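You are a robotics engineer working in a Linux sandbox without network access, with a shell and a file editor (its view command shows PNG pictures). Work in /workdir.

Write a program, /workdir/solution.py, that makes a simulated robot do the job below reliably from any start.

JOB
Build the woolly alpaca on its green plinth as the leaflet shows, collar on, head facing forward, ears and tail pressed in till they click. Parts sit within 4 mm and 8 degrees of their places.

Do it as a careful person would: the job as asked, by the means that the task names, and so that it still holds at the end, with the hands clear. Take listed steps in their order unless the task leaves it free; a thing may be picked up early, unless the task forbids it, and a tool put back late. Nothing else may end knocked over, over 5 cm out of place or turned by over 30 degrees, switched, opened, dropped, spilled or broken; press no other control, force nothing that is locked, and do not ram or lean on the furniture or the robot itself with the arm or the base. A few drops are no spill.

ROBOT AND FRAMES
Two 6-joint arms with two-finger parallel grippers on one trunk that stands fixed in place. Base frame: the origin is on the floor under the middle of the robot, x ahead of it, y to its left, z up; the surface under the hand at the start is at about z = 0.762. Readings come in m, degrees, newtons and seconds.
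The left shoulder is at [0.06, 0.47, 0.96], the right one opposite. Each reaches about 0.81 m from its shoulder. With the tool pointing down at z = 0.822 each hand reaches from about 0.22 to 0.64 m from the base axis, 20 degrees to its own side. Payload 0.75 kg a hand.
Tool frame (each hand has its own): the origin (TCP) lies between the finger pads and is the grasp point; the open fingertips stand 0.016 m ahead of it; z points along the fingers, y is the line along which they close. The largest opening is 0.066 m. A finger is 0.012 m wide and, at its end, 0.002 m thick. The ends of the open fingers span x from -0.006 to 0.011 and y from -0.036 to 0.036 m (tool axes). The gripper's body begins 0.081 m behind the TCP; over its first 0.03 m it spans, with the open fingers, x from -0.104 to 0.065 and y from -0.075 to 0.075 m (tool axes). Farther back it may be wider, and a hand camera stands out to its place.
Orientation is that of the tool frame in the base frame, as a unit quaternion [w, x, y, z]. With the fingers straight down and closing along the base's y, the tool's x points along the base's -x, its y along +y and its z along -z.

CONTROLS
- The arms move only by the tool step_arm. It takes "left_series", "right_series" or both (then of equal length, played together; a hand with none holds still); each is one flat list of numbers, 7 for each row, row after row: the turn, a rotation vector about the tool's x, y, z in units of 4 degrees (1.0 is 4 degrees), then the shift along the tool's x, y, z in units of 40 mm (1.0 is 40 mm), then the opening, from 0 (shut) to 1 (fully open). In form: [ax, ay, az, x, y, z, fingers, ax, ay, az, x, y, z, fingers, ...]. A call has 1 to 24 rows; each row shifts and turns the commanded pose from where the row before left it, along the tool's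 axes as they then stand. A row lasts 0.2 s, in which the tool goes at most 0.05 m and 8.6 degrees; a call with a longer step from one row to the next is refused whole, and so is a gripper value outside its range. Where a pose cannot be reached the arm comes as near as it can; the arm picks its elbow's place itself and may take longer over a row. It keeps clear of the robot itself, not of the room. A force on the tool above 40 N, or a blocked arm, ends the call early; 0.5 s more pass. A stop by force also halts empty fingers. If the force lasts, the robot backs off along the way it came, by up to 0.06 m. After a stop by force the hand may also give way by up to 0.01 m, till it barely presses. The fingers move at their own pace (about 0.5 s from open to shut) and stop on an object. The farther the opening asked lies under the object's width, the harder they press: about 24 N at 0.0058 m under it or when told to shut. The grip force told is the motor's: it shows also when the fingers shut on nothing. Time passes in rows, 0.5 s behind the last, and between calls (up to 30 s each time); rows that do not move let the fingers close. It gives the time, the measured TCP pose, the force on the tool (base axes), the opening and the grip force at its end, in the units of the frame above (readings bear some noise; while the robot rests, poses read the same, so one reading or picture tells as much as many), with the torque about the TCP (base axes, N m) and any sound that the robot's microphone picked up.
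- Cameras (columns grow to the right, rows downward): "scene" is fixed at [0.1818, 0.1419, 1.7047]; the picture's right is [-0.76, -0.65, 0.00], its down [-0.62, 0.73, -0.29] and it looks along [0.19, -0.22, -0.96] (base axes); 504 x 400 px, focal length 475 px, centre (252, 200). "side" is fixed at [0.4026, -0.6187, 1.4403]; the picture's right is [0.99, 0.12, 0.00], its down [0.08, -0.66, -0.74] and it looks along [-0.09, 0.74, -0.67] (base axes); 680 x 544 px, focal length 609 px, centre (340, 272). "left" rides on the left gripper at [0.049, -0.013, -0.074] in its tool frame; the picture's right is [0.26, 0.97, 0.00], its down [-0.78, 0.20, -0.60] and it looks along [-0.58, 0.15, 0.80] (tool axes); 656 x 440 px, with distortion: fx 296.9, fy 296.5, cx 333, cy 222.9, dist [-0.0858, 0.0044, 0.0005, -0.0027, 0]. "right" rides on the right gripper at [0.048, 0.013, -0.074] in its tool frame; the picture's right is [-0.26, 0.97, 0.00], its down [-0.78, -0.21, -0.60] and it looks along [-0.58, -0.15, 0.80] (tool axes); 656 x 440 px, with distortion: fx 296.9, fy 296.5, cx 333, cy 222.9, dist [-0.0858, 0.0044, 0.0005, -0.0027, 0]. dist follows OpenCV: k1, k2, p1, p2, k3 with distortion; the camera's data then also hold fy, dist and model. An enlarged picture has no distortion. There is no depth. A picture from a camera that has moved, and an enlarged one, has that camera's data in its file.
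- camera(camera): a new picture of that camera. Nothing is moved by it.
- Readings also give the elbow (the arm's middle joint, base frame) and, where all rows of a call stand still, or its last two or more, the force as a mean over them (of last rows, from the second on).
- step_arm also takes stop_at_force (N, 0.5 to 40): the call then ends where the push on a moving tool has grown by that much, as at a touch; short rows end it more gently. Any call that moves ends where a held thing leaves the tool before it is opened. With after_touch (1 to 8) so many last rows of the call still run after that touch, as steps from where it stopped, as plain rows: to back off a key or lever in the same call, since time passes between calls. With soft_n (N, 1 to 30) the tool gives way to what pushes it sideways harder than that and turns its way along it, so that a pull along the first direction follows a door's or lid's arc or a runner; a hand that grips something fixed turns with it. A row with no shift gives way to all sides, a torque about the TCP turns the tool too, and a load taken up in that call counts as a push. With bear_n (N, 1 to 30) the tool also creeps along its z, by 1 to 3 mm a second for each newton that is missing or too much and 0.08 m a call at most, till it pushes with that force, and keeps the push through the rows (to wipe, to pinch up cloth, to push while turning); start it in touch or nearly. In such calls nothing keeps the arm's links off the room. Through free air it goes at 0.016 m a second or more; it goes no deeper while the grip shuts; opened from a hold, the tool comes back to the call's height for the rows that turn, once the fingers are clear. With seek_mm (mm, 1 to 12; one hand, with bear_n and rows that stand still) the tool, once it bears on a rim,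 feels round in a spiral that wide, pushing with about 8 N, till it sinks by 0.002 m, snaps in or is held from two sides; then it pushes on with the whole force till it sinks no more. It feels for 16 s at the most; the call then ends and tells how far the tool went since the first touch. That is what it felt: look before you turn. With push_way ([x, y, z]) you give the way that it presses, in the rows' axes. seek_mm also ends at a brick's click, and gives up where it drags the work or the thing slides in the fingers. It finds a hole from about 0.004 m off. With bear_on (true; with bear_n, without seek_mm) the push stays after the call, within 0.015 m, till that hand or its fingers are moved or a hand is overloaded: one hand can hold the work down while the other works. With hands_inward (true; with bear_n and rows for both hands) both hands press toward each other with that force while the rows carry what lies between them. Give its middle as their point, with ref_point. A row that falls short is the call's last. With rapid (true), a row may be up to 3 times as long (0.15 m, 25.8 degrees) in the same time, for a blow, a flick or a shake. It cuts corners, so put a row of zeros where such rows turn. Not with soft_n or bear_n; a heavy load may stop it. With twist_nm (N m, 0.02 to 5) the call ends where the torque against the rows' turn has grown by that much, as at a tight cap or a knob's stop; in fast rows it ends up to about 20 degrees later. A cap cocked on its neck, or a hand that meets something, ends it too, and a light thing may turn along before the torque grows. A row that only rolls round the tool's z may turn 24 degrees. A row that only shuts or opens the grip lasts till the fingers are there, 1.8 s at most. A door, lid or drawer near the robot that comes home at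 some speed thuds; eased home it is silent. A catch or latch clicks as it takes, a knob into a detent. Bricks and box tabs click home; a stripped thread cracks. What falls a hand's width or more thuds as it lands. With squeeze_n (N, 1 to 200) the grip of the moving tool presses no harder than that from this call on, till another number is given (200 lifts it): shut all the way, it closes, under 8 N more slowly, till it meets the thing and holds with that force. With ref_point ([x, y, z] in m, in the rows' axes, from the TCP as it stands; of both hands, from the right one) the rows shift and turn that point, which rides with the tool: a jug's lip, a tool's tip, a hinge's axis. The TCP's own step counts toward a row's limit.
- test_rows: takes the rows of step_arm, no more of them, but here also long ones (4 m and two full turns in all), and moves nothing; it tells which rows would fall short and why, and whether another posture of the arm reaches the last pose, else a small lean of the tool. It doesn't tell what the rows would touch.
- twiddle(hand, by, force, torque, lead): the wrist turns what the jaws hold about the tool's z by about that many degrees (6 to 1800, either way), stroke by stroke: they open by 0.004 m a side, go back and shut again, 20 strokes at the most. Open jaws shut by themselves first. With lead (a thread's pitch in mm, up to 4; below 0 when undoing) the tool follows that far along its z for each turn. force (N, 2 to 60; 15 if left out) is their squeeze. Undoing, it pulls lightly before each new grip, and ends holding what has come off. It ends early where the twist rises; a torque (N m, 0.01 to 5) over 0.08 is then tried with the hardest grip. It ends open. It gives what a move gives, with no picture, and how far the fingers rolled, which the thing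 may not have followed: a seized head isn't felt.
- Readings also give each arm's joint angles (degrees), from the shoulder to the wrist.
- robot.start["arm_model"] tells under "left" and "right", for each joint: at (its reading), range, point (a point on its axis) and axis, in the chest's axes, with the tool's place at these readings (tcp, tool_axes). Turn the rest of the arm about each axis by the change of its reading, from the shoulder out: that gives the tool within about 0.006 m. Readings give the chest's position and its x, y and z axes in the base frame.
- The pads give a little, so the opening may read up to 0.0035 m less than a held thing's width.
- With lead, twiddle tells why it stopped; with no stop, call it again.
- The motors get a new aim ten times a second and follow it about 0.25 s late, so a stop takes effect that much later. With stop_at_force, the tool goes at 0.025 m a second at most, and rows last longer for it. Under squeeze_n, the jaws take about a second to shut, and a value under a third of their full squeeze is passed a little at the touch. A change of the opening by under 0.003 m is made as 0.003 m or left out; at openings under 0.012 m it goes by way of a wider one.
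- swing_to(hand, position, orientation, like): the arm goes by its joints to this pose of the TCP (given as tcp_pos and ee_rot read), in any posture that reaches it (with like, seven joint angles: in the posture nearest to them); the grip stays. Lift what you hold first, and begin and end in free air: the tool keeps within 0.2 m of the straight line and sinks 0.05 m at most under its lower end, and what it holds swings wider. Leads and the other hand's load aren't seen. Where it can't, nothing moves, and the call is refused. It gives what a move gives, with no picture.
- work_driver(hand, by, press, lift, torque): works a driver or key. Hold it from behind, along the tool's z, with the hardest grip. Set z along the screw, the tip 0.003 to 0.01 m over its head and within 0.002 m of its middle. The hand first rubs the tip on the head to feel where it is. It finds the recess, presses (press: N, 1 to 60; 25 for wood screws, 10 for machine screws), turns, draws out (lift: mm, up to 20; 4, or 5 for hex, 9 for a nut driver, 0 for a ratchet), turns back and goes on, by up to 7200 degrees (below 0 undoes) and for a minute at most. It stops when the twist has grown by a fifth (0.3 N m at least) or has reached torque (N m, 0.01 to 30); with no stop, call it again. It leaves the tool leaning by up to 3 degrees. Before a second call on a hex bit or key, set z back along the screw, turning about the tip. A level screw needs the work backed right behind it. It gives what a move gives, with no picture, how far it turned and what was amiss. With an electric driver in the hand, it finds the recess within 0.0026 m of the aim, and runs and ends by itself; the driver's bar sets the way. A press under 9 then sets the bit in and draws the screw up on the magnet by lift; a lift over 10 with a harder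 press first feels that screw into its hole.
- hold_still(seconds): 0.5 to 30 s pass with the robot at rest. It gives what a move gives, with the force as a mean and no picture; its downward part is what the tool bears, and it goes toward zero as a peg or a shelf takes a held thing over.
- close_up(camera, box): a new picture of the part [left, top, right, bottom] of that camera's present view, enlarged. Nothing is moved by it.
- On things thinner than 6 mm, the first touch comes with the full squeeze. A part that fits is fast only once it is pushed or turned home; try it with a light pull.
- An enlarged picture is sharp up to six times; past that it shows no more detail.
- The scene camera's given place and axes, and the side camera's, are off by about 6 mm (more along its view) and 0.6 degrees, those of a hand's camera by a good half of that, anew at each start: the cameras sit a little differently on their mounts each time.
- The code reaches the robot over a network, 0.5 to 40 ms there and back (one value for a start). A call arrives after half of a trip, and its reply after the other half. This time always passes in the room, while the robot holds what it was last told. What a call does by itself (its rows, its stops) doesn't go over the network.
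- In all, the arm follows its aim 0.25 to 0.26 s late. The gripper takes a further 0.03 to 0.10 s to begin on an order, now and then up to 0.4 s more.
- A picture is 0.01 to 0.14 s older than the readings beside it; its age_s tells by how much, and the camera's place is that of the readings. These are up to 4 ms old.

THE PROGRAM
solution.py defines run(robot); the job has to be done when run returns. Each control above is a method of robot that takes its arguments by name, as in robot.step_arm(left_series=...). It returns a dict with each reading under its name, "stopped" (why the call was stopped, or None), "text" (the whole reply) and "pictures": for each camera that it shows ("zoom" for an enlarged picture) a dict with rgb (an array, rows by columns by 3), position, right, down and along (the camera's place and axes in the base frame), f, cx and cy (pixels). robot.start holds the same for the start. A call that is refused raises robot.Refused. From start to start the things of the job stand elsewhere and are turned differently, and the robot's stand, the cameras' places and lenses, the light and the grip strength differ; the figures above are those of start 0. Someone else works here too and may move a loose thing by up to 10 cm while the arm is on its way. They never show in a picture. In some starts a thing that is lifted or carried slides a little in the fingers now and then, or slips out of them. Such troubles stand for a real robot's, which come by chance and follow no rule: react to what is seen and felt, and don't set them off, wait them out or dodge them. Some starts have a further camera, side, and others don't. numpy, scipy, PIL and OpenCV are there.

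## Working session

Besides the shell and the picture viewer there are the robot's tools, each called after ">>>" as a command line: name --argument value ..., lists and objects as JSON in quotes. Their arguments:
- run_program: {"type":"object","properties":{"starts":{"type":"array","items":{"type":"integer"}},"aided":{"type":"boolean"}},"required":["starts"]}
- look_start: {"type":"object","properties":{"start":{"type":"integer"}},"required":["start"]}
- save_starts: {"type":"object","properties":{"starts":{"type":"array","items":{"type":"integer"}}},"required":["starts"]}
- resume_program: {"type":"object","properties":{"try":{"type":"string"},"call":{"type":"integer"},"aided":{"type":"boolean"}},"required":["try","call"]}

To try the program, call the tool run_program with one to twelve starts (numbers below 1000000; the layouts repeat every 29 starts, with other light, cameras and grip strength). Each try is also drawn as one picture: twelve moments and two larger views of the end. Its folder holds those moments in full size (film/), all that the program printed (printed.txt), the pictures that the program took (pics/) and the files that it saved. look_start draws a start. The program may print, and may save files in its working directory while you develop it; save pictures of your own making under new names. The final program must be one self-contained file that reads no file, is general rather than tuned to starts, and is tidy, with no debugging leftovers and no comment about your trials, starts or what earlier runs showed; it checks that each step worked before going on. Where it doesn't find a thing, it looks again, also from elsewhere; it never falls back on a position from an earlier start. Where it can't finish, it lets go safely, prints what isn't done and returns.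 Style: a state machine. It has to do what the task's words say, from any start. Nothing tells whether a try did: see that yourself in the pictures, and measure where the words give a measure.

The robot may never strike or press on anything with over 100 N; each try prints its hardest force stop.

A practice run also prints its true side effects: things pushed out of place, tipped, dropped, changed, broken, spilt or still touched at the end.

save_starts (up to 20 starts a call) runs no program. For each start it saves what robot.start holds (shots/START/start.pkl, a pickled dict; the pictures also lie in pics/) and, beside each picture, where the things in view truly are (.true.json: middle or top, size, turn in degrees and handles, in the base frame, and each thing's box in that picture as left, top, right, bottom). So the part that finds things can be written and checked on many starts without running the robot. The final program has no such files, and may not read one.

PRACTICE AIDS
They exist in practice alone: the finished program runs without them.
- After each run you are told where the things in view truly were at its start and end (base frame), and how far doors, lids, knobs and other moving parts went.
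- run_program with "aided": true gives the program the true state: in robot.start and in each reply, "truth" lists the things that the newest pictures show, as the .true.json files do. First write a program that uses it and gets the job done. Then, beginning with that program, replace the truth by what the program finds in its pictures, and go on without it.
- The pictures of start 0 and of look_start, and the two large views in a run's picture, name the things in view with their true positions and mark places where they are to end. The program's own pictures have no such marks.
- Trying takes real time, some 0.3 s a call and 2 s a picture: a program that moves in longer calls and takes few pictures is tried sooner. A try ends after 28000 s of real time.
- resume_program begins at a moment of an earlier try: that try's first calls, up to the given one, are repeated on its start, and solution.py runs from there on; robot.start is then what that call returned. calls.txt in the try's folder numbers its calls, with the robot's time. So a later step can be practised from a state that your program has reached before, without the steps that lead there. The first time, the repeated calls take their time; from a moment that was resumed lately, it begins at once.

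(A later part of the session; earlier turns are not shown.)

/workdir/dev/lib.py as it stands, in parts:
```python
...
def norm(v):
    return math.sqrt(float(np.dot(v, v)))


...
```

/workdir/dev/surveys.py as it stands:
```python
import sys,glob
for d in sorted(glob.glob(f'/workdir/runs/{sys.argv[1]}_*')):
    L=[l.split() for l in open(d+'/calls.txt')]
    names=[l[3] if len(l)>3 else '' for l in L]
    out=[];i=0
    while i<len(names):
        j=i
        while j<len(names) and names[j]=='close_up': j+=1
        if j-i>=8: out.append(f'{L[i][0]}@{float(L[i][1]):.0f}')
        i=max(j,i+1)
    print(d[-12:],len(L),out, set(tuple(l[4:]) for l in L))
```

>>> run_program --starts '[171,172,173,174,175,176,177,178]'

```text
start 171: the program ran to its end; ended at 842 s after 694 calls; force stops 0; side effects: none; picture: runs/035_start171/film.png
truly, at the start (base frame, m): alpaca plinth middle [0.487, 0.054, 0.773], turned 90.0 degrees; alpaca leg middle [0.473, 0.248, 0.811], turned -88.0 degrees; alpaca leg middle [0.527, 0.25, 0.811], turned -88.0 degrees; alpaca leg middle [0.474, 0.2, 0.811], turned -88.0 degrees; alpaca leg middle [0.528, 0.202, 0.811], turned -88.0 degrees; alpaca body middle [0.334, 0.04, 0.786], turned 172.0 degrees; alpaca neck middle [0.546, -0.153, 0.803], turned -108.0 degrees; beaded collar middle [0.592, 0.007, 0.767], turned -112.0 degrees; alpaca head middle [0.318, -0.163, 0.778], turned 113.0 degrees; alpaca ear middle [0.382, 0.143, 0.768], turned 54.0 degrees; alpaca ear middle [0.5, -0.109, 0.768], turned 107.0 degrees; pompom tail middle [0.403, -0.031, 0.771], turned -12.0 degrees; leg rack middle [0.5, 0.225, 0.774], turned -88.0 degrees; parts rack middle [0.484, -0.172, 0.774], turned -73.0 degrees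; folder middle [0.395, 0.529, 0.81], turned -88.0 degrees; folder middle [0.395, 0.533, 0.8], turned -93.0 degrees
truly, at the end (base frame, m): alpaca plinth middle [0.487, 0.054, 0.773], turned 90.0 degrees; alpaca leg middle [0.5, 0.013, 0.809], turned 31.0 degrees; alpaca leg middle [0.501, 0.094, 0.809], turned -104.0 degrees; alpaca leg middle [0.474, 0.014, 0.809], turned 47.0 degrees; alpaca leg middle [0.474, 0.094, 0.809], turned -107.0 degrees; alpaca body middle [0.487, 0.054, 0.86], turned 90.0 degrees; alpaca neck middle [0.487, 0.094, 0.91], turned 0.0 degrees; beaded collar middle [0.488, 0.094, 0.887], turned -38.0 degrees; alpaca head middle [0.488, 0.106, 0.954], turned 90.0 degrees; alpaca ear middle [0.497, 0.091, 0.98], turned 125.0 degrees; alpaca ear middle [0.478, 0.091, 0.98], turned -175.0 degrees; pompom tail middle [0.487, 0.008, 0.89], turned -118.0 degrees; folder middle [0.395, 0.529, 0.81], turned -88.0 degrees; folder middle [0.395, 0.533, 0.8], turned -93.0 degrees; folder middle [0.395, 0.551, 0.79], turned -85.0 degrees; folder middle [0.395, 0.541, 0.778], turned -92.0 degrees

start 172: the program ran to its end; ended at 708 s after 575 calls; force stops 0; side effects: none; picture: runs/035_start172/film.png
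truly, at the start (base frame, m): alpaca plinth middle [0.476, -0.019, 0.773], turned -65.0 degrees; alpaca leg middle [0.427, 0.173, 0.811], turned -109.0 degrees; alpaca leg middle [0.478, 0.155, 0.811], turned -109.0 degrees; alpaca leg middle [0.411, 0.127, 0.811], turned -109.0 degrees; alpaca leg middle [0.462, 0.11, 0.811], turned -109.0 degrees; alpaca body middle [0.279, 0.116, 0.786], turned -80.0 degrees; alpaca neck middle [0.348, 0.074, 0.803], turned 68.0 degrees; beaded collar middle [0.342, -0.107, 0.767], turned -125.0 degrees; alpaca head middle [0.32, 0.233, 0.778], turned 29.0 degrees; alpaca ear middle [0.363, -0.046, 0.768], turned 140.0 degrees; alpaca ear middle [0.495, -0.168, 0.768], turned 61.0 degrees; pompom tail middle [0.276, -0.123, 0.771], turned -30.0 degrees; parts rack middle [0.415, -0.2, 0.774], turned -90.0 degrees; leg rack middle [0.444, 0.141, 0.774], turned -109.0 degrees; woolly alpaca leaflet middle [0.686, 0.029, 0.895], turned -84.0 degrees; folder middle [0.345, 0.479, 0.81], turned -88.0 degrees
truly, at the end (base frame, m): alpaca plinth middle [0.476, -0.02, 0.773], turned -64.0 degrees; alpaca leg middle [0.446, 0.011, 0.809], turned 175.0 degrees; alpaca leg middle [0.47, 0.022, 0.809], turned 128.0 degrees; alpaca leg middle [0.505, -0.05, 0.809], turned 129.0 degrees; alpaca leg middle [0.481, -0.062, 0.809], turned 173.0 degrees; alpaca body middle [0.475, -0.02, 0.86], turned 116.0 degrees; alpaca neck middle [0.458, 0.016, 0.91], turned 26.0 degrees; beaded collar middle [0.457, 0.017, 0.887], turned -110.0 degrees; alpaca head middle [0.453, 0.027, 0.954], turned 116.0 degrees; alpaca ear middle [0.468, 0.018, 0.98], turned 113.0 degrees; alpaca ear middle [0.451, 0.009, 0.98], turned -142.0 degrees; pompom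 tail middle [0.495, -0.061, 0.89], turned -145.0 degrees; folder middle [0.345, 0.479, 0.81], turned -88.0 degrees; folder middle [0.345, 0.483, 0.8], turned -93.0 degrees; folder middle [0.345, 0.501, 0.79], turned -85.0 degrees; folder middle [0.345, 0.491, 0.778], turned -92.0 degrees

start 173: the program ran to its end; ended at 733 s after 587 calls; force stops 0; side effects: none; picture: runs/035_start173/film.png
truly, at the start (base frame, m): alpaca plinth middle [0.368, 0.014, 0.773], turned -30.0 degrees; alpaca leg middle [0.399, 0.196, 0.811], turned -85.0 degrees; alpaca leg middle [0.452, 0.201, 0.811], turned -85.0 degrees; alpaca leg middle [0.403, 0.148, 0.811], turned -85.0 degrees; alpaca leg middle [0.457, 0.153, 0.811], turned -85.0 degrees; alpaca body middle [0.312, 0.202, 0.786], turned 101.0 degrees; alpaca neck middle [0.462, -0.19, 0.803], turned -42.0 degrees; beaded collar middle [0.283, -0.229, 0.767], turned -155.0 degrees; alpaca head middle [0.279, -0.104, 0.778], turned 161.0 degrees; alpaca ear middle [0.498, -0.029, 0.768], turned 96.0 degrees; alpaca ear middle [0.353, -0.085, 0.768], turned 2.0 degrees; pompom tail middle [0.521, -0.144, 0.771], turned -125.0 degrees; parts rack middle [0.398, -0.212, 0.774], turned -62.0 degrees; woolly alpaca leaflet middle [0.703, -0.062, 0.895], turned -96.0 degrees; leg rack middle [0.428, 0.175, 0.774], turned -85.0 degrees; folder middle [0.345, 0.479, 0.81], turned -88.0 degrees
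truly, at the end (base frame, m): alpaca plinth middle [0.367, 0.015, 0.773], turned -30.0 degrees; alpaca leg middle [0.325, 0.025, 0.809], turned -103.0 degrees; alpaca leg middle [0.408, 0.006, 0.809], turned -46.0 degrees; alpaca leg middle [0.394, -0.016, 0.809], turned 44.0 degrees; alpaca leg middle [0.339, 0.047, 0.809], turned 135.0 degrees; alpaca body middle [0.367, 0.015, 0.86], turned -30.0 degrees; alpaca neck middle [0.401, -0.005, 0.91], turned 60.0 degrees; beaded collar middle [0.401, -0.005, 0.887], turned -78.0 degrees; alpaca head middle [0.411, -0.011, 0.954], turned -30.0 degrees; alpaca ear middle [0.403, 0.005, 0.98], turned -137.0 degrees; alpaca ear middle [0.394, -0.011, 0.98], turned -144.0 degrees; pompom tail middle [0.327, 0.039, 0.89], turned -117.0 degrees; folder middle [0.345, 0.479, 0.81], turned -88.0 degrees; folder middle [0.345, 0.483, 0.8], turned -93.0 degrees; folder middle [0.345, 0.501, 0.79], turned -85.0 degrees; folder middle [0.345, 0.491, 0.778], turned -92.0 degrees

start 174: the program ran to its end; ended at 726 s after 598 calls; force stops 0; side effects: none; picture: runs/035_start174/film.png
truly, at the start (base frame, m): alpaca plinth middle [0.477, -0.003, 0.773], turned 60.0 degrees; alpaca leg middle [0.386, 0.215, 0.811], turned -77.0 degrees; alpaca leg middle [0.439, 0.226, 0.811], turned -77.0 degrees; alpaca leg middle [0.397, 0.168, 0.811], turned -77.0 degrees; alpaca leg middle [0.449, 0.179, 0.811], turned -77.0 degrees; alpaca body middle [0.285, 0.059, 0.786], turned -97.0 degrees; alpaca neck middle [0.358, -0.072, 0.803], turned -38.0 degrees; beaded collar middle [0.285, -0.128, 0.767], turned -108.0 degrees; alpaca head middle [0.358, 0.003, 0.778], turned -96.0 degrees; alpaca ear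 middle [0.296, -0.168, 0.768], turned 88.0 degrees; alpaca ear middle [0.249, -0.227, 0.768], turned -142.0 degrees; pompom tail middle [0.47, -0.128, 0.771], turned 178.0 degrees; leg rack middle [0.418, 0.197, 0.774], turned -77.0 degrees; parts rack middle [0.423, -0.18, 0.774], turned -97.0 degrees; woolly alpaca leaflet middle [0.713, 0.028, 0.895], turned -82.0 degrees; folder middle [0.345, 0.479, 0.81], turned -88.0 degrees
truly, at the end (base frame, m): alpaca plinth middle [0.477, -0.003, 0.773], turned 60.0 degrees; alpaca leg middle [0.485, 0.038, 0.809], turned 133.0 degrees; alpaca leg middle [0.445, -0.031, 0.809], turned 138.0 degrees; alpaca leg middle [0.468, -0.044, 0.809], turned 161.0 degrees; alpaca leg middle [0.508, 0.025, 0.809], turned 167.0 degrees; alpaca body middle [0.476, -0.003, 0.86], turned -120.0 degrees; alpaca neck middle [0.456, -0.037, 0.91], turned -30.0 degrees; beaded collar middle [0.456, -0.037, 0.887], turned 14.0 degrees; alpaca head middle [0.45, -0.048, 0.954], turned -121.0 degrees; alpaca ear middle [0.466, -0.04, 0.98], turned 61.0 degrees; alpaca ear middle [0.45, -0.03, 0.98], turned 177.0 degrees; pompom tail middle [0.5, 0.037, 0.89], turned -150.0 degrees; folder middle [0.345, 0.479, 0.81], turned -88.0 degrees; folder middle [0.345, 0.483, 0.8], turned -93.0 degrees; folder middle [0.345, 0.501, 0.79], turned -85.0 degrees; folder middle [0.345, 0.491, 0.778], turned -92.0 degrees

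start 175: the program ran to its end; ended at 717 s after 587 calls; force stops 0; side effects: none; picture: runs/035_start175/film.png
truly, at the start (base frame, m): alpaca plinth middle [0.435, 0.07, 0.773], turned 139.0 degrees; alpaca leg middle [0.415, 0.256, 0.811], turned -101.0 degrees; alpaca leg middle [0.468, 0.246, 0.811], turned -101.0 degrees; alpaca leg middle [0.406, 0.209, 0.811], turned -101.0 degrees; alpaca leg middle [0.459, 0.199, 0.811], turned -101.0 degrees; alpaca body middle [0.299, 0.234, 0.786], turned 58.0 degrees; alpaca neck middle [0.385, -0.084, 0.803], turned 153.0 degrees; beaded collar middle [0.264, 0.108, 0.767], turned 146.0 degrees; alpaca head middle [0.267, -0.013, 0.778], turned 31.0 degrees; alpaca ear middle [0.339, -0.086, 0.768], turned 11.0 degrees; alpaca ear middle [0.535, -0.154, 0.768], turned 81.0 degrees; pompom tail middle [0.377, -0.144, 0.771], turned -109.0 degrees; leg rack middle [0.437, 0.228, 0.774], turned -101.0 degrees; parts rack middle [0.446, -0.153, 0.774], turned -90.0 degrees; woolly alpaca leaflet middle [0.637, 0.098, 0.895], turned -89.0 degrees; folder middle [0.345, 0.529, 0.81], turned -88.0 degrees
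truly, at the end (base frame, m): alpaca plinth middle [0.434, 0.07, 0.773], turned 139.0 degrees; alpaca leg middle [0.395, 0.086, 0.809], turned -131.0 degrees; alpaca leg middle [0.473, 0.054, 0.809], turned 19.0 degrees; alpaca leg middle [0.412, 0.106, 0.809], turned -11.0 degrees; alpaca leg middle [0.456, 0.034, 0.809], turned 95.0 degrees; alpaca body middle [0.434, 0.07, 0.86], turned -41.0 degrees; alpaca neck middle [0.464, 0.044, 0.91], turned 139.0 degrees; beaded collar middle [0.465, 0.043, 0.887], turned -60.0 degrees; alpaca head middle [0.474, 0.036, 0.954], turned -41.0 degrees; alpaca ear middle [0.469, 0.053, 0.98], turned -135.0 degrees; alpaca ear middle [0.456, 0.038, 0.98], turned -131.0 degrees; pompom tail middle [0.399, 0.1, 0.89], turned -170.0 degrees; folder middle [0.345, 0.529, 0.81], turned -88.0 degrees; folder middle [0.345, 0.533, 0.8], turned -93.0 degrees; folder middle [0.345, 0.551, 0.79], turned -85.0 degrees; folder middle [0.345, 0.541, 0.778], turned -92.0 degrees

start 176: the program ran to its end; ended at 783 s after 711 calls; force stops 0; side effects: none; picture: runs/035_start176/film.png
truly, at the start (base frame, m): alpaca plinth middle [0.428, -0.023, 0.773], turned -94.0 degrees; alpaca leg middle [0.462, 0.182, 0.811], turned -94.0 degrees; alpaca leg middle [0.516, 0.178, 0.811], turned -94.0 degrees; alpaca leg middle [0.459, 0.134, 0.811], turned -94.0 degrees; alpaca leg middle [0.513, 0.13, 0.811], turned -94.0 degrees; alpaca body middle [0.286, 0.132, 0.786], turned 115.0 degrees; alpaca neck middle [0.272, -0.141, 0.803], turned 107.0 degrees; beaded collar middle [0.325, -0.087, 0.767], turned -176.0 degrees; alpaca head middle [0.536, -0.198, 0.778], turned -174.0 degrees; alpaca ear middle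 [0.479, -0.137, 0.768], turned -64.0 degrees; alpaca ear middle [0.54, 0.029, 0.768], turned -18.0 degrees; pompom tail middle [0.322, -0.192, 0.771], turned 132.0 degrees; parts rack middle [0.415, -0.2, 0.774], turned -90.0 degrees; leg rack middle [0.488, 0.156, 0.774], turned -94.0 degrees; woolly alpaca leaflet middle [0.683, -0.006, 0.895], turned -91.0 degrees
truly, at the end (base frame, m): alpaca plinth middle [0.428, -0.023, 0.773], turned -94.0 degrees; alpaca leg middle [0.418, 0.017, 0.809], turned 132.0 degrees; alpaca leg middle [0.413, -0.062, 0.809], turned -106.0 degrees; alpaca leg middle [0.438, -0.064, 0.809], turned 141.0 degrees; alpaca leg middle [0.444, 0.016, 0.809], turned -106.0 degrees; alpaca body middle [0.428, -0.023, 0.86], turned 86.0 degrees; alpaca neck middle [0.431, 0.016, 0.91], turned -4.0 degrees; beaded collar middle [0.43, 0.017, 0.887], turned -166.0 degrees; alpaca head middle [0.432, 0.028, 0.954], turned 85.0 degrees; alpaca ear middle [0.44, 0.012, 0.98], turned -123.0 degrees; alpaca ear middle [0.421, 0.014, 0.98], turned 101.0 degrees; pompom tail middle [0.425, -0.069, 0.89], turned -114.0 degrees; folder middle [0.345, 0.479, 0.81], turned -88.0 degrees; folder middle [0.345, 0.483, 0.8], turned -93.0 degrees; folder middle [0.345, 0.501, 0.79], turned -85.0 degrees; folder middle [0.345, 0.491, 0.778], turned -92.0 degrees

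start 177: the program ran to its end; ended at 700 s after 600 calls; force stops 0; side effects: none; picture: runs/035_start177/film.png
truly, at the start (base frame, m): alpaca plinth middle [0.438, 0.026, 0.773], turned 178.0 degrees; alpaca leg middle [0.478, 0.213, 0.811], turned -119.0 degrees; alpaca leg middle [0.525, 0.187, 0.811], turned -119.0 degrees; alpaca leg middle [0.454, 0.171, 0.811], turned -119.0 degrees; alpaca leg middle [0.502, 0.145, 0.811], turned -119.0 degrees; alpaca body middle [0.274, 0.139, 0.786], turned 60.0 degrees; alpaca neck middle [0.313, -0.061, 0.803], turned -171.0 degrees; beaded collar middle [0.26, -0.072, 0.767], turned -157.0 degrees; alpaca head middle [0.514, -0.159, 0.778], turned 66.0 degrees; alpaca ear middle [0.42, -0.102, 0.768], turned -148.0 degrees; alpaca ear middle [0.371, -0.094, 0.768], turned -2.0 degrees; pompom tail middle [0.239, 0.025, 0.771], turned -126.0 degrees; parts rack middle [0.415, -0.2, 0.774], turned -90.0 degrees; leg rack middle [0.49, 0.179, 0.774], turned -119.0 degrees; woolly alpaca leaflet middle [0.713, -0.026, 0.895], turned -90.0 degrees; folder middle [0.345, 0.479, 0.81], turned -88.0 degrees
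truly, at the end (base frame, m): alpaca plinth middle [0.437, 0.026, 0.773], turned 177.0 degrees; alpaca leg middle [0.397, 0.041, 0.809], turned -18.0 degrees; alpaca leg middle [0.476, 0.011, 0.809], turned -123.0 degrees; alpaca leg middle [0.396, 0.015, 0.809], turned -152.0 degrees; alpaca leg middle [0.477, 0.037, 0.809], turned -138.0 degrees; alpaca body middle [0.437, 0.026, 0.86], turned 177.0 degrees; alpaca neck middle [0.397, 0.028, 0.91], turned 177.0 degrees; beaded collar middle [0.396, 0.028, 0.887], turned -114.0 degrees; alpaca head middle [0.384, 0.029, 0.954], turned 177.0 degrees; alpaca ear middle [0.399, 0.018, 0.98], turned -130.0 degrees; alpaca ear middle [0.4, 0.037, 0.98], turned -129.0 degrees; pompom tail middle [0.482, 0.024, 0.89], turned 135.0 degrees; folder middle [0.345, 0.479, 0.81], turned -88.0 degrees; folder middle [0.345, 0.483, 0.8], turned -93.0 degrees; folder middle [0.345, 0.501, 0.79], turned -85.0 degrees; folder middle [0.345, 0.491, 0.778], turned -92.0 degrees

start 178: the program ran to its end; ended at 648 s after 553 calls; force stops 0; side effects: none; picture: runs/035_start178/film.png
truly, at the start (base frame, m): alpaca plinth middle [0.422, 0.017, 0.773], turned 76.0 degrees; alpaca leg middle [0.363, 0.185, 0.811], turned -89.0 degrees; alpaca leg middle [0.417, 0.186, 0.811], turned -89.0 degrees; alpaca leg middle [0.364, 0.137, 0.811], turned -89.0 degrees; alpaca leg middle [0.418, 0.138, 0.811], turned -89.0 degrees; alpaca body middle [0.275, 0.139, 0.786], turned 105.0 degrees; alpaca neck middle [0.381, -0.103, 0.803], turned -170.0 degrees; beaded collar middle [0.532, -0.059, 0.767], turned -83.0 degrees; alpaca head middle [0.299, 0.005, 0.778], turned -88.0 degrees; alpaca ear middle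 [0.496, 0.14, 0.768], turned -161.0 degrees; alpaca ear middle [0.27, -0.214, 0.768], turned 90.0 degrees; pompom tail middle [0.291, -0.101, 0.771], turned -149.0 degrees; leg rack middle [0.391, 0.161, 0.774], turned -89.0 degrees; parts rack middle [0.415, -0.2, 0.774], turned -90.0 degrees; folder middle [0.345, 0.479, 0.81], turned -88.0 degrees; folder middle [0.345, 0.483, 0.8], turned -93.0 degrees
truly, at the end (base frame, m): alpaca plinth middle [0.422, 0.016, 0.773], turned 76.0 degrees; alpaca leg middle [0.419, 0.058, 0.809], turned -93.0 degrees; alpaca leg middle [0.399, -0.019, 0.809], turned 32.0 degrees; alpaca leg middle [0.425, -0.026, 0.809], turned -104.0 degrees; alpaca leg middle [0.444, 0.052, 0.809], turned -104.0 degrees; alpaca body middle [0.422, 0.016, 0.86], turned 76.0 degrees; alpaca neck middle [0.431, 0.055, 0.91], turned 76.0 degrees; beaded collar middle [0.431, 0.055, 0.887], turned -79.0 degrees; alpaca head middle [0.434, 0.067, 0.954], turned 76.0 degrees; alpaca ear middle [0.421, 0.055, 0.98], turned 114.0 degrees; alpaca ear middle [0.44, 0.05, 0.98], turned -126.0 degrees; pompom tail middle [0.41, -0.028, 0.89], turned -122.0 degrees; folder middle [0.345, 0.479, 0.81], turned -88.0 degrees; folder middle [0.345, 0.483, 0.8], turned -93.0 degrees; folder middle [0.345, 0.501, 0.79], turned -85.0 degrees; folder middle [0.345, 0.491, 0.778], turned -92.0 degrees
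```

```bash
cd /workdir && for d in runs/035_*; do echo $d $(cat $d/printed.txt | head -3); done; python3 dev/surveys.py 035
```

```text
runs/035_start171
runs/035_start172
runs/035_start173
runs/035_start174
runs/035_start175
runs/035_start176
runs/035_start177
runs/035_start178
035_start171 694 ['4@6', '523@662'] {()}
035_start172 575 ['4@7'] {()}
035_start173 587 ['4@6'] {()}
035_start174 598 ['4@7'] {()}
035_start175 587 ['4@6'] {()}
035_start176 711 ['4@6', '74@142', '607@673'] {()}
035_start177 600 ['4@7'] {()}
035_start178 553 ['4@6'] {()}
```

```bash
cd /workdir && ls runs/035_start171 | head -20; cat dev/surveys.py; sed -n 512,526p runs/035_start171/calls.txt | cut -c1-220; python3 dev/surveys.py 033; ls dev
```

```text
calls.txt
film
film.png
pics
printed.txt
solution.py
import sys,glob
for d in sorted(glob.glob(f'/workdir/runs/{sys.argv[1]}_*')):
    L=[l.split() for l in open(d+'/calls.txt')]
    names=[l[3] if len(l)>3 else '' for l in L]
    out=[];i=0
    while i<len(names):
        j=i
        while j<len(names) and names[j]=='close_up': j+=1
        if j-i>=8: out.append(f'{L[i][0]}@{float(L[i][1]):.0f}')
        i=max(j,i+1)
    print(d[-12:],len(L),out, set(tuple(l[4:]) for l in L))
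512 644.8 s step_arm
513 645.5 s step_arm
514 646.2 s step_arm
515 647.5 s step_arm
516 647.6 s close_up
517 647.6 s close_up
518 656.2 s step_arm
519 657.1 s step_arm
520 657.1 s close_up
521 661.7 s step_arm
522 661.8 s camera
523 661.8 s close_up
524 661.9 s close_up
525 661.9 s close_up
526 661.9 s close_up
033_start154 629 ['4@6', '258@385'] {()}
033_start155 635 ['4@7', '276@361', '384@481'] {()}
033_start156 569 ['4@6'] {()}
033_start157 590 ['4@6', '229@308'] {()}
033_start158 627 ['4@7'] {()}
033_start159 688 ['4@6', '584@709'] {()}
033_start160 608 ['4@6', '587@726'] {()}
033_start161 570 ['4@6', '373@530'] {()}
__pycache__
ana1.py
ana2.py
ana3.py
ana4.py
ana5.py
backup_014.py
base.py
c1.py
calib.pkl
calib.py
collect.py
dims.py
dry.py
dyn.py
dyn2.py
dyn3.py
dyn4.py
dyn5.py
dyn6.py
dyn7.py
e1.py
e2.py
e3.py
e4.py
earlooks.pkl
ears.py
ed.py
elb.py
exp1.py
fake.py
flip.py
g1.py
kin0.py
l1.py
lib.py
light.py
mc.py
meas.py
mos.py
ortho.py
ortho2.py
p1.py
p2.py
p3.py
rs.py
s.sh
sh.py
slips.py
stitch.py
surveys.py
t1.py
t2.py
t3.py
t4.py
tint.py
tools.py
top.py
truth.py
unused.py
v1.py
v2.py
v3.py
v4.py
v5.py
```

```bash
cd /workdir && cat > dev/tol.py <<'E'
import numpy as np,math,sys
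# start: plinth, 4 legs, body, neck, collar, head, 2 ears, tail  (x y z yaw, as reported)
D={
154:".401 -.042 .773 73|.377 -.076 .809|.425 -.007 .809|.402 -.084 .809|.4 .001 .809|.401 -.041 .86 74|.412 -.003 .91|.412 -.003 .887|.416 .009 .954 75|.421 -.008 .98|.402 -.003 .98|.388 -.085 .89",
155:".421 .011 .773 25|.379 .006 .809|.39 -.018 .809|.452 .04 .809|.463 .017 .809|.421 .011 .86 -155|.385 -.006 .91|.385 -.006 .887|.374 -.011 .954 -156|.384 .004 .98|.392 -.013 .98|.463 .031 .89",
156:".461 -.103 .773 -65|.432 -.072 .809|.456 -.061 .809|.489 -.133 .809|.466 -.144 .809|.461 -.102 .86 -65|.477 -.139 .91|.477 -.138 .887|.482 -.15 .954 -66|.485 -.132 .98|.468 -.14 .98|.441 -.061 .89",
157:".429 -.123 .773 -89|.417 -.164 .809|.415 -.084 .809|.441 -.083 .809|.443 -.163 .809|.429 -.123 .86 -89|.43 -.163 .91|.43 -.163 .887|.43 -.175 .954 -90|.42 -.16 .98|.439 -.16 .98|.427 -.077 .89",
158:".434 -.02 .773 -90|.447 .02 .809|.421 .02 .809|.447 -.06 .809|.421 -.06 .809|.434 -.02 .86 90|.434 .02 .91|.434 .02 .887|.434 .032 .954 91|.424 .017 .98|.443 .017 .98|.434 -.066 .89",
159:".507 .04 .773 -87|.492 .079 .809|.496 -.001 .809|.518 .081 .809|.522 .001 .809|.507 .04 .86 93|.505 .08 .91|.505 .08 .887|.504 .092 .954 93|.515 .077 .98|.496 .076 .98|.509 -.006 .89",
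160:".387 .011 .773 5|.348 -.006 .809|.426 .027 .809|.346 .02 .809|.428 .001 .809|.387 .011 .86 -175|.347 .008 .91|.347 .008 .887|.336 .006 .954 -175|.351 -.002 .98|.35 .017 .98|.433 .015 .89",
161:".436 -.022 .773 -90|.422 .018 .809|.448 .019 .809|.448 -.062 .809|.422 -.062 .809|.435 -.021 .86 90|.435 .019 .91|.436 .018 .887|.435 .031 .954 89|.426 .016 .98|.445 .016 .98|.435 -.067 .89",
171:".487 .054 .773 90|.5 .013 .809|.501 .094 .809|.474 .014 .809|.474 .094 .809|.487 .054 .86 90|.487 .094 .91|.488 .094 .887|.488 .106 .954 90|.497 .091 .98|.478 .091 .98|.487 .008 .89",
172:".476 -.02 .773 -64|.446 .011 .809|.47 .022 .809|.505 -.05 .809|.481 -.062 .809|.475 -.02 .86 116|.458 .016 .91|.457 .017 .887|.453 .027 .954 116|.468 .018 .98|.451 .009 .98|.495 -.061 .89",
173:".367 .015 .773 -30|.325 .025 .809|.408 .006 .809|.394 -.016 .809|.339 .047 .809|.367 .015 .86 -30|.401 -.005 .91|.401 -.005 .887|.411 -.011 .954 -30|.403 .005 .98|.394 -.011 .98|.327 .039 .89",
174:".477 -.003 .773 60|.485 .038 .809|.445 -.031 .809|.468 -.044 .809|.508 .025 .809|.476 -.003 .86 -120|.456 -.037 .91|.456 -.037 .887|.45 -.048 .954 -121|.466 -.04 .98|.45 -.03 .98|.5 .037 .89",
175:".434 .07 .773 139|.395 .086 .809|.473 .054 .809|.412 .106 .809|.456 .034 .809|.434 .07 .86 -41|.464 .044 .91|.465 .043 .887|.474 .036 .954 -41|.469 .053 .98|.456 .038 .98|.399 .1 .89",
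176:".428 -.023 .773 -94|.418 .017 .809|.413 -.062 .809|.438 -.064 .809|.444 .016 .809|.428 -.023 .86 86|.431 .016 .91|.43 .017 .887|.432 .028 .954 85|.44 .012 .98|.421 .014 .98|.425 -.069 .89",
177:".437 .026 .773 177|.397 .041 .809|.476 .011 .809|.396 .015 .809|.477 .037 .809|.437 .026 .86 177|.397 .028 .91|.396 .028 .887|.384 .029 .954 177|.399 .018 .98|.4 .037 .98|.482 .024 .89",
178:".422 .016 .773 76|.419 .058 .809|.399 -.019 .809|.425 -.026 .809|.444 .052 .809|.422 .016 .86 76|.431 .055 .91|.431 .055 .887|.434 .067 .954 76|.421 .055 .98|.44 .05 .98|.41 -.028 .89",
}
W=[[(x,y,809) for x in(40,-40) for y in(13,-13)]]*4+[[(0,0,860)],[(40,0,910)],[(40,0,887)],[(52,0,954)]]+[[(37,9.5,980),(37,-9.5,980)]]*2+[[(-46,0,890)]]
wrap=lambda a,p:(a+p/2)%p-p/2
for s,t in D.items():
    P=[[float(v) for v in p.split()] for p in t.split('|')];pl=P[0]
    yaw=pl[3]+(180 if abs(wrap(P[5][3]-pl[3],360))>90 else 0);c,n=math.cos(math.radians(yaw)),math.sin(math.radians(yaw))
    e=[min(np.linalg.norm(np.array([c*(p[0]-pl[0])+n*(p[1]-pl[1]),-n*(p[0]-pl[0])+c*(p[1]-pl[1]),p[2]])*1000-w) for w in ws) for p,ws in zip(P[1:],W)]
    print(s,'worst %.1f mm'%max(e),'body %+.0f head %+.0f deg'%(wrap(P[5][3]-yaw,360),wrap(P[8][3]-yaw,360)))
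E
python3 dev/tol.py; ls runs/035_start171/pics | sed -n '150,175p' | tr '\n' ' '
```

```text
154 worst 1.4 mm body +1 head +2 deg
155 worst 0.9 mm body +0 head -1 deg
156 worst 1.5 mm body +0 head -1 deg
157 worst 1.2 mm body +0 head -1 deg
158 worst 0.5 mm body +0 head +1 deg
159 worst 0.6 mm body +0 head +0 deg
160 worst 0.9 mm body +0 head +0 deg
161 worst 1.4 mm body +0 head -1 deg
171 worst 1.0 mm body +0 head +0 deg
172 worst 1.8 mm body +0 head +0 deg
173 worst 1.5 mm body +0 head +0 deg
174 worst 1.2 mm body +0 head -1 deg
175 worst 1.1 mm body +0 head +0 deg
176 worst 1.2 mm body +0 head -1 deg
177 worst 1.1 mm body +0 head +0 deg
178 worst 1.1 mm body +0 head +0 deg
298_zoom.png 302_zoom.json 302_zoom.png 310_zoom.json 310_zoom.png 313_zoom.json 313_zoom.png 314_zoom.json 314_zoom.png 317_zoom.json 317_zoom.png 318_zoom.json 318_zoom.png 338_zoom.json 338_zoom.png 339_zoom.json 339_zoom.png 342_zoom.json 342_zoom.png 345_zoom.json 345_zoom.png 354_zoom.json 354_zoom.png 357_zoom.json 357_zoom.png 358_zoom.json 
```

```bash
cd /workdir && cat > dev/ev.py <<'E'
import sys,glob,re,cv2,numpy as np
rows=[]
for ev in sys.argv[1:]:
    run,start,call=map(int,ev.split(':'));d=f'/workdir/runs/{run:03d}_start{start}'
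    L=[l.split() for l in open(d+'/calls.txt')]
    F=sorted(glob.glob(d+'/pics/*.png')+glob.glob(d+'/pics/*.jpg'))
    num=lambda f:int(re.match(r'\d+',f.split('/')[-1]).group())
    print(ev,' '.join(l[3][:2]+l[0] for l in L[call-14:call]),len(F))
    sel=[f for f in F if num(f)<call][-5:]
    ims=[]
    for f in sel:
        im=cv2.resize(cv2.imread(f),(250,168));cv2.putText(im,f'{start} {f.split("/")[-1]}',(3,14),0,.45,(0,255,255),1);ims.append(im)
    rows.append(np.hstack(ims))
cv2.imwrite('/workdir/m.png',np.vstack(rows))
E
ls runs/035_start171/pics | wc -l; ls runs/035_start171/pics | tail -5; grep -c 'close_up\|camera' runs/035_start171/calls.txt
```

```text
322
726_zoom.png
729_zoom.json
729_zoom.png
731_zoom.json
731_zoom.png
157
```

```bash
cd /workdir && cat > dev/ev.py <<'E'
import sys,glob,re,cv2,numpy as np
rows=[]
for ev in sys.argv[1:]:
    run,start,call=map(int,ev.split(':'));d=f'/workdir/runs/{run:03d}_start{start}'
    L=[l.split() for l in open(d+'/calls.txt')]
    num=lambda f:int(re.match(r'\d+',f.split('/')[-1]).group())
    F=sorted((f for f in glob.glob(d+'/pics/*.png') if num(f)>0),key=num)
    C=[int(l[0]) for l in L if l[3] in('camera','close_up')]
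    print(ev,len(F),len(C),' '.join(l[3][:2] for l in L[call-22:call]))
    ims=[]
    for c,f in [(c,f) for c,f in zip(C,F) if c<call][-5:]:
        im=cv2.resize(cv2.imread(f),(280,188));cv2.putText(im,f'{start} call {c}',(3,14),0,.45,(0,255,255),1);ims.append(im)
    rows.append(np.hstack(ims))
cv2.imwrite('/workdir/m.png',np.vstack(rows))
E
python3 dev/ev.py 33:154:258 33:155:276 33:155:384 33:157:229 33:159:584 && cp m.png m1.png && python3 dev/ev.py 33:160:587 33:161:373 35:171:523 35:176:74 35:176:607
```

```text
33:154:258 162 162 cl st st st st st st st st st st st st st cl cl st cl st st ca cl
33:155:276 166 166 st st cl cl st cl st st cl st st st st st st st st st st st ca cl
33:155:384 166 166 st st st st st st st st st st st st st cl cl st st st cl st ca cl
33:157:229 140 140 st st st st st st st st st st st st st st cl cl st st cl st ca cl
33:159:584 154 154 st st st st cl st st st cl st st st st st st st st st st st ca cl
33:160:587 149 149 st st st st st st st st st st st st cl cl st st st st st st ca cl
33:161:373 145 145 st st st st st st st st st st st st st st cl cl st cl st st ca cl
35:171:523 157 157 st st st st st st st st st st st st st st cl cl st st cl st ca cl
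35:176:74 166 166 st st st st st st st st st cl st st cl cl st cl cl st st st ca cl
35:176:607 166 166 st st st st st cl st st st st st st st st st st st st st st ca cl
```

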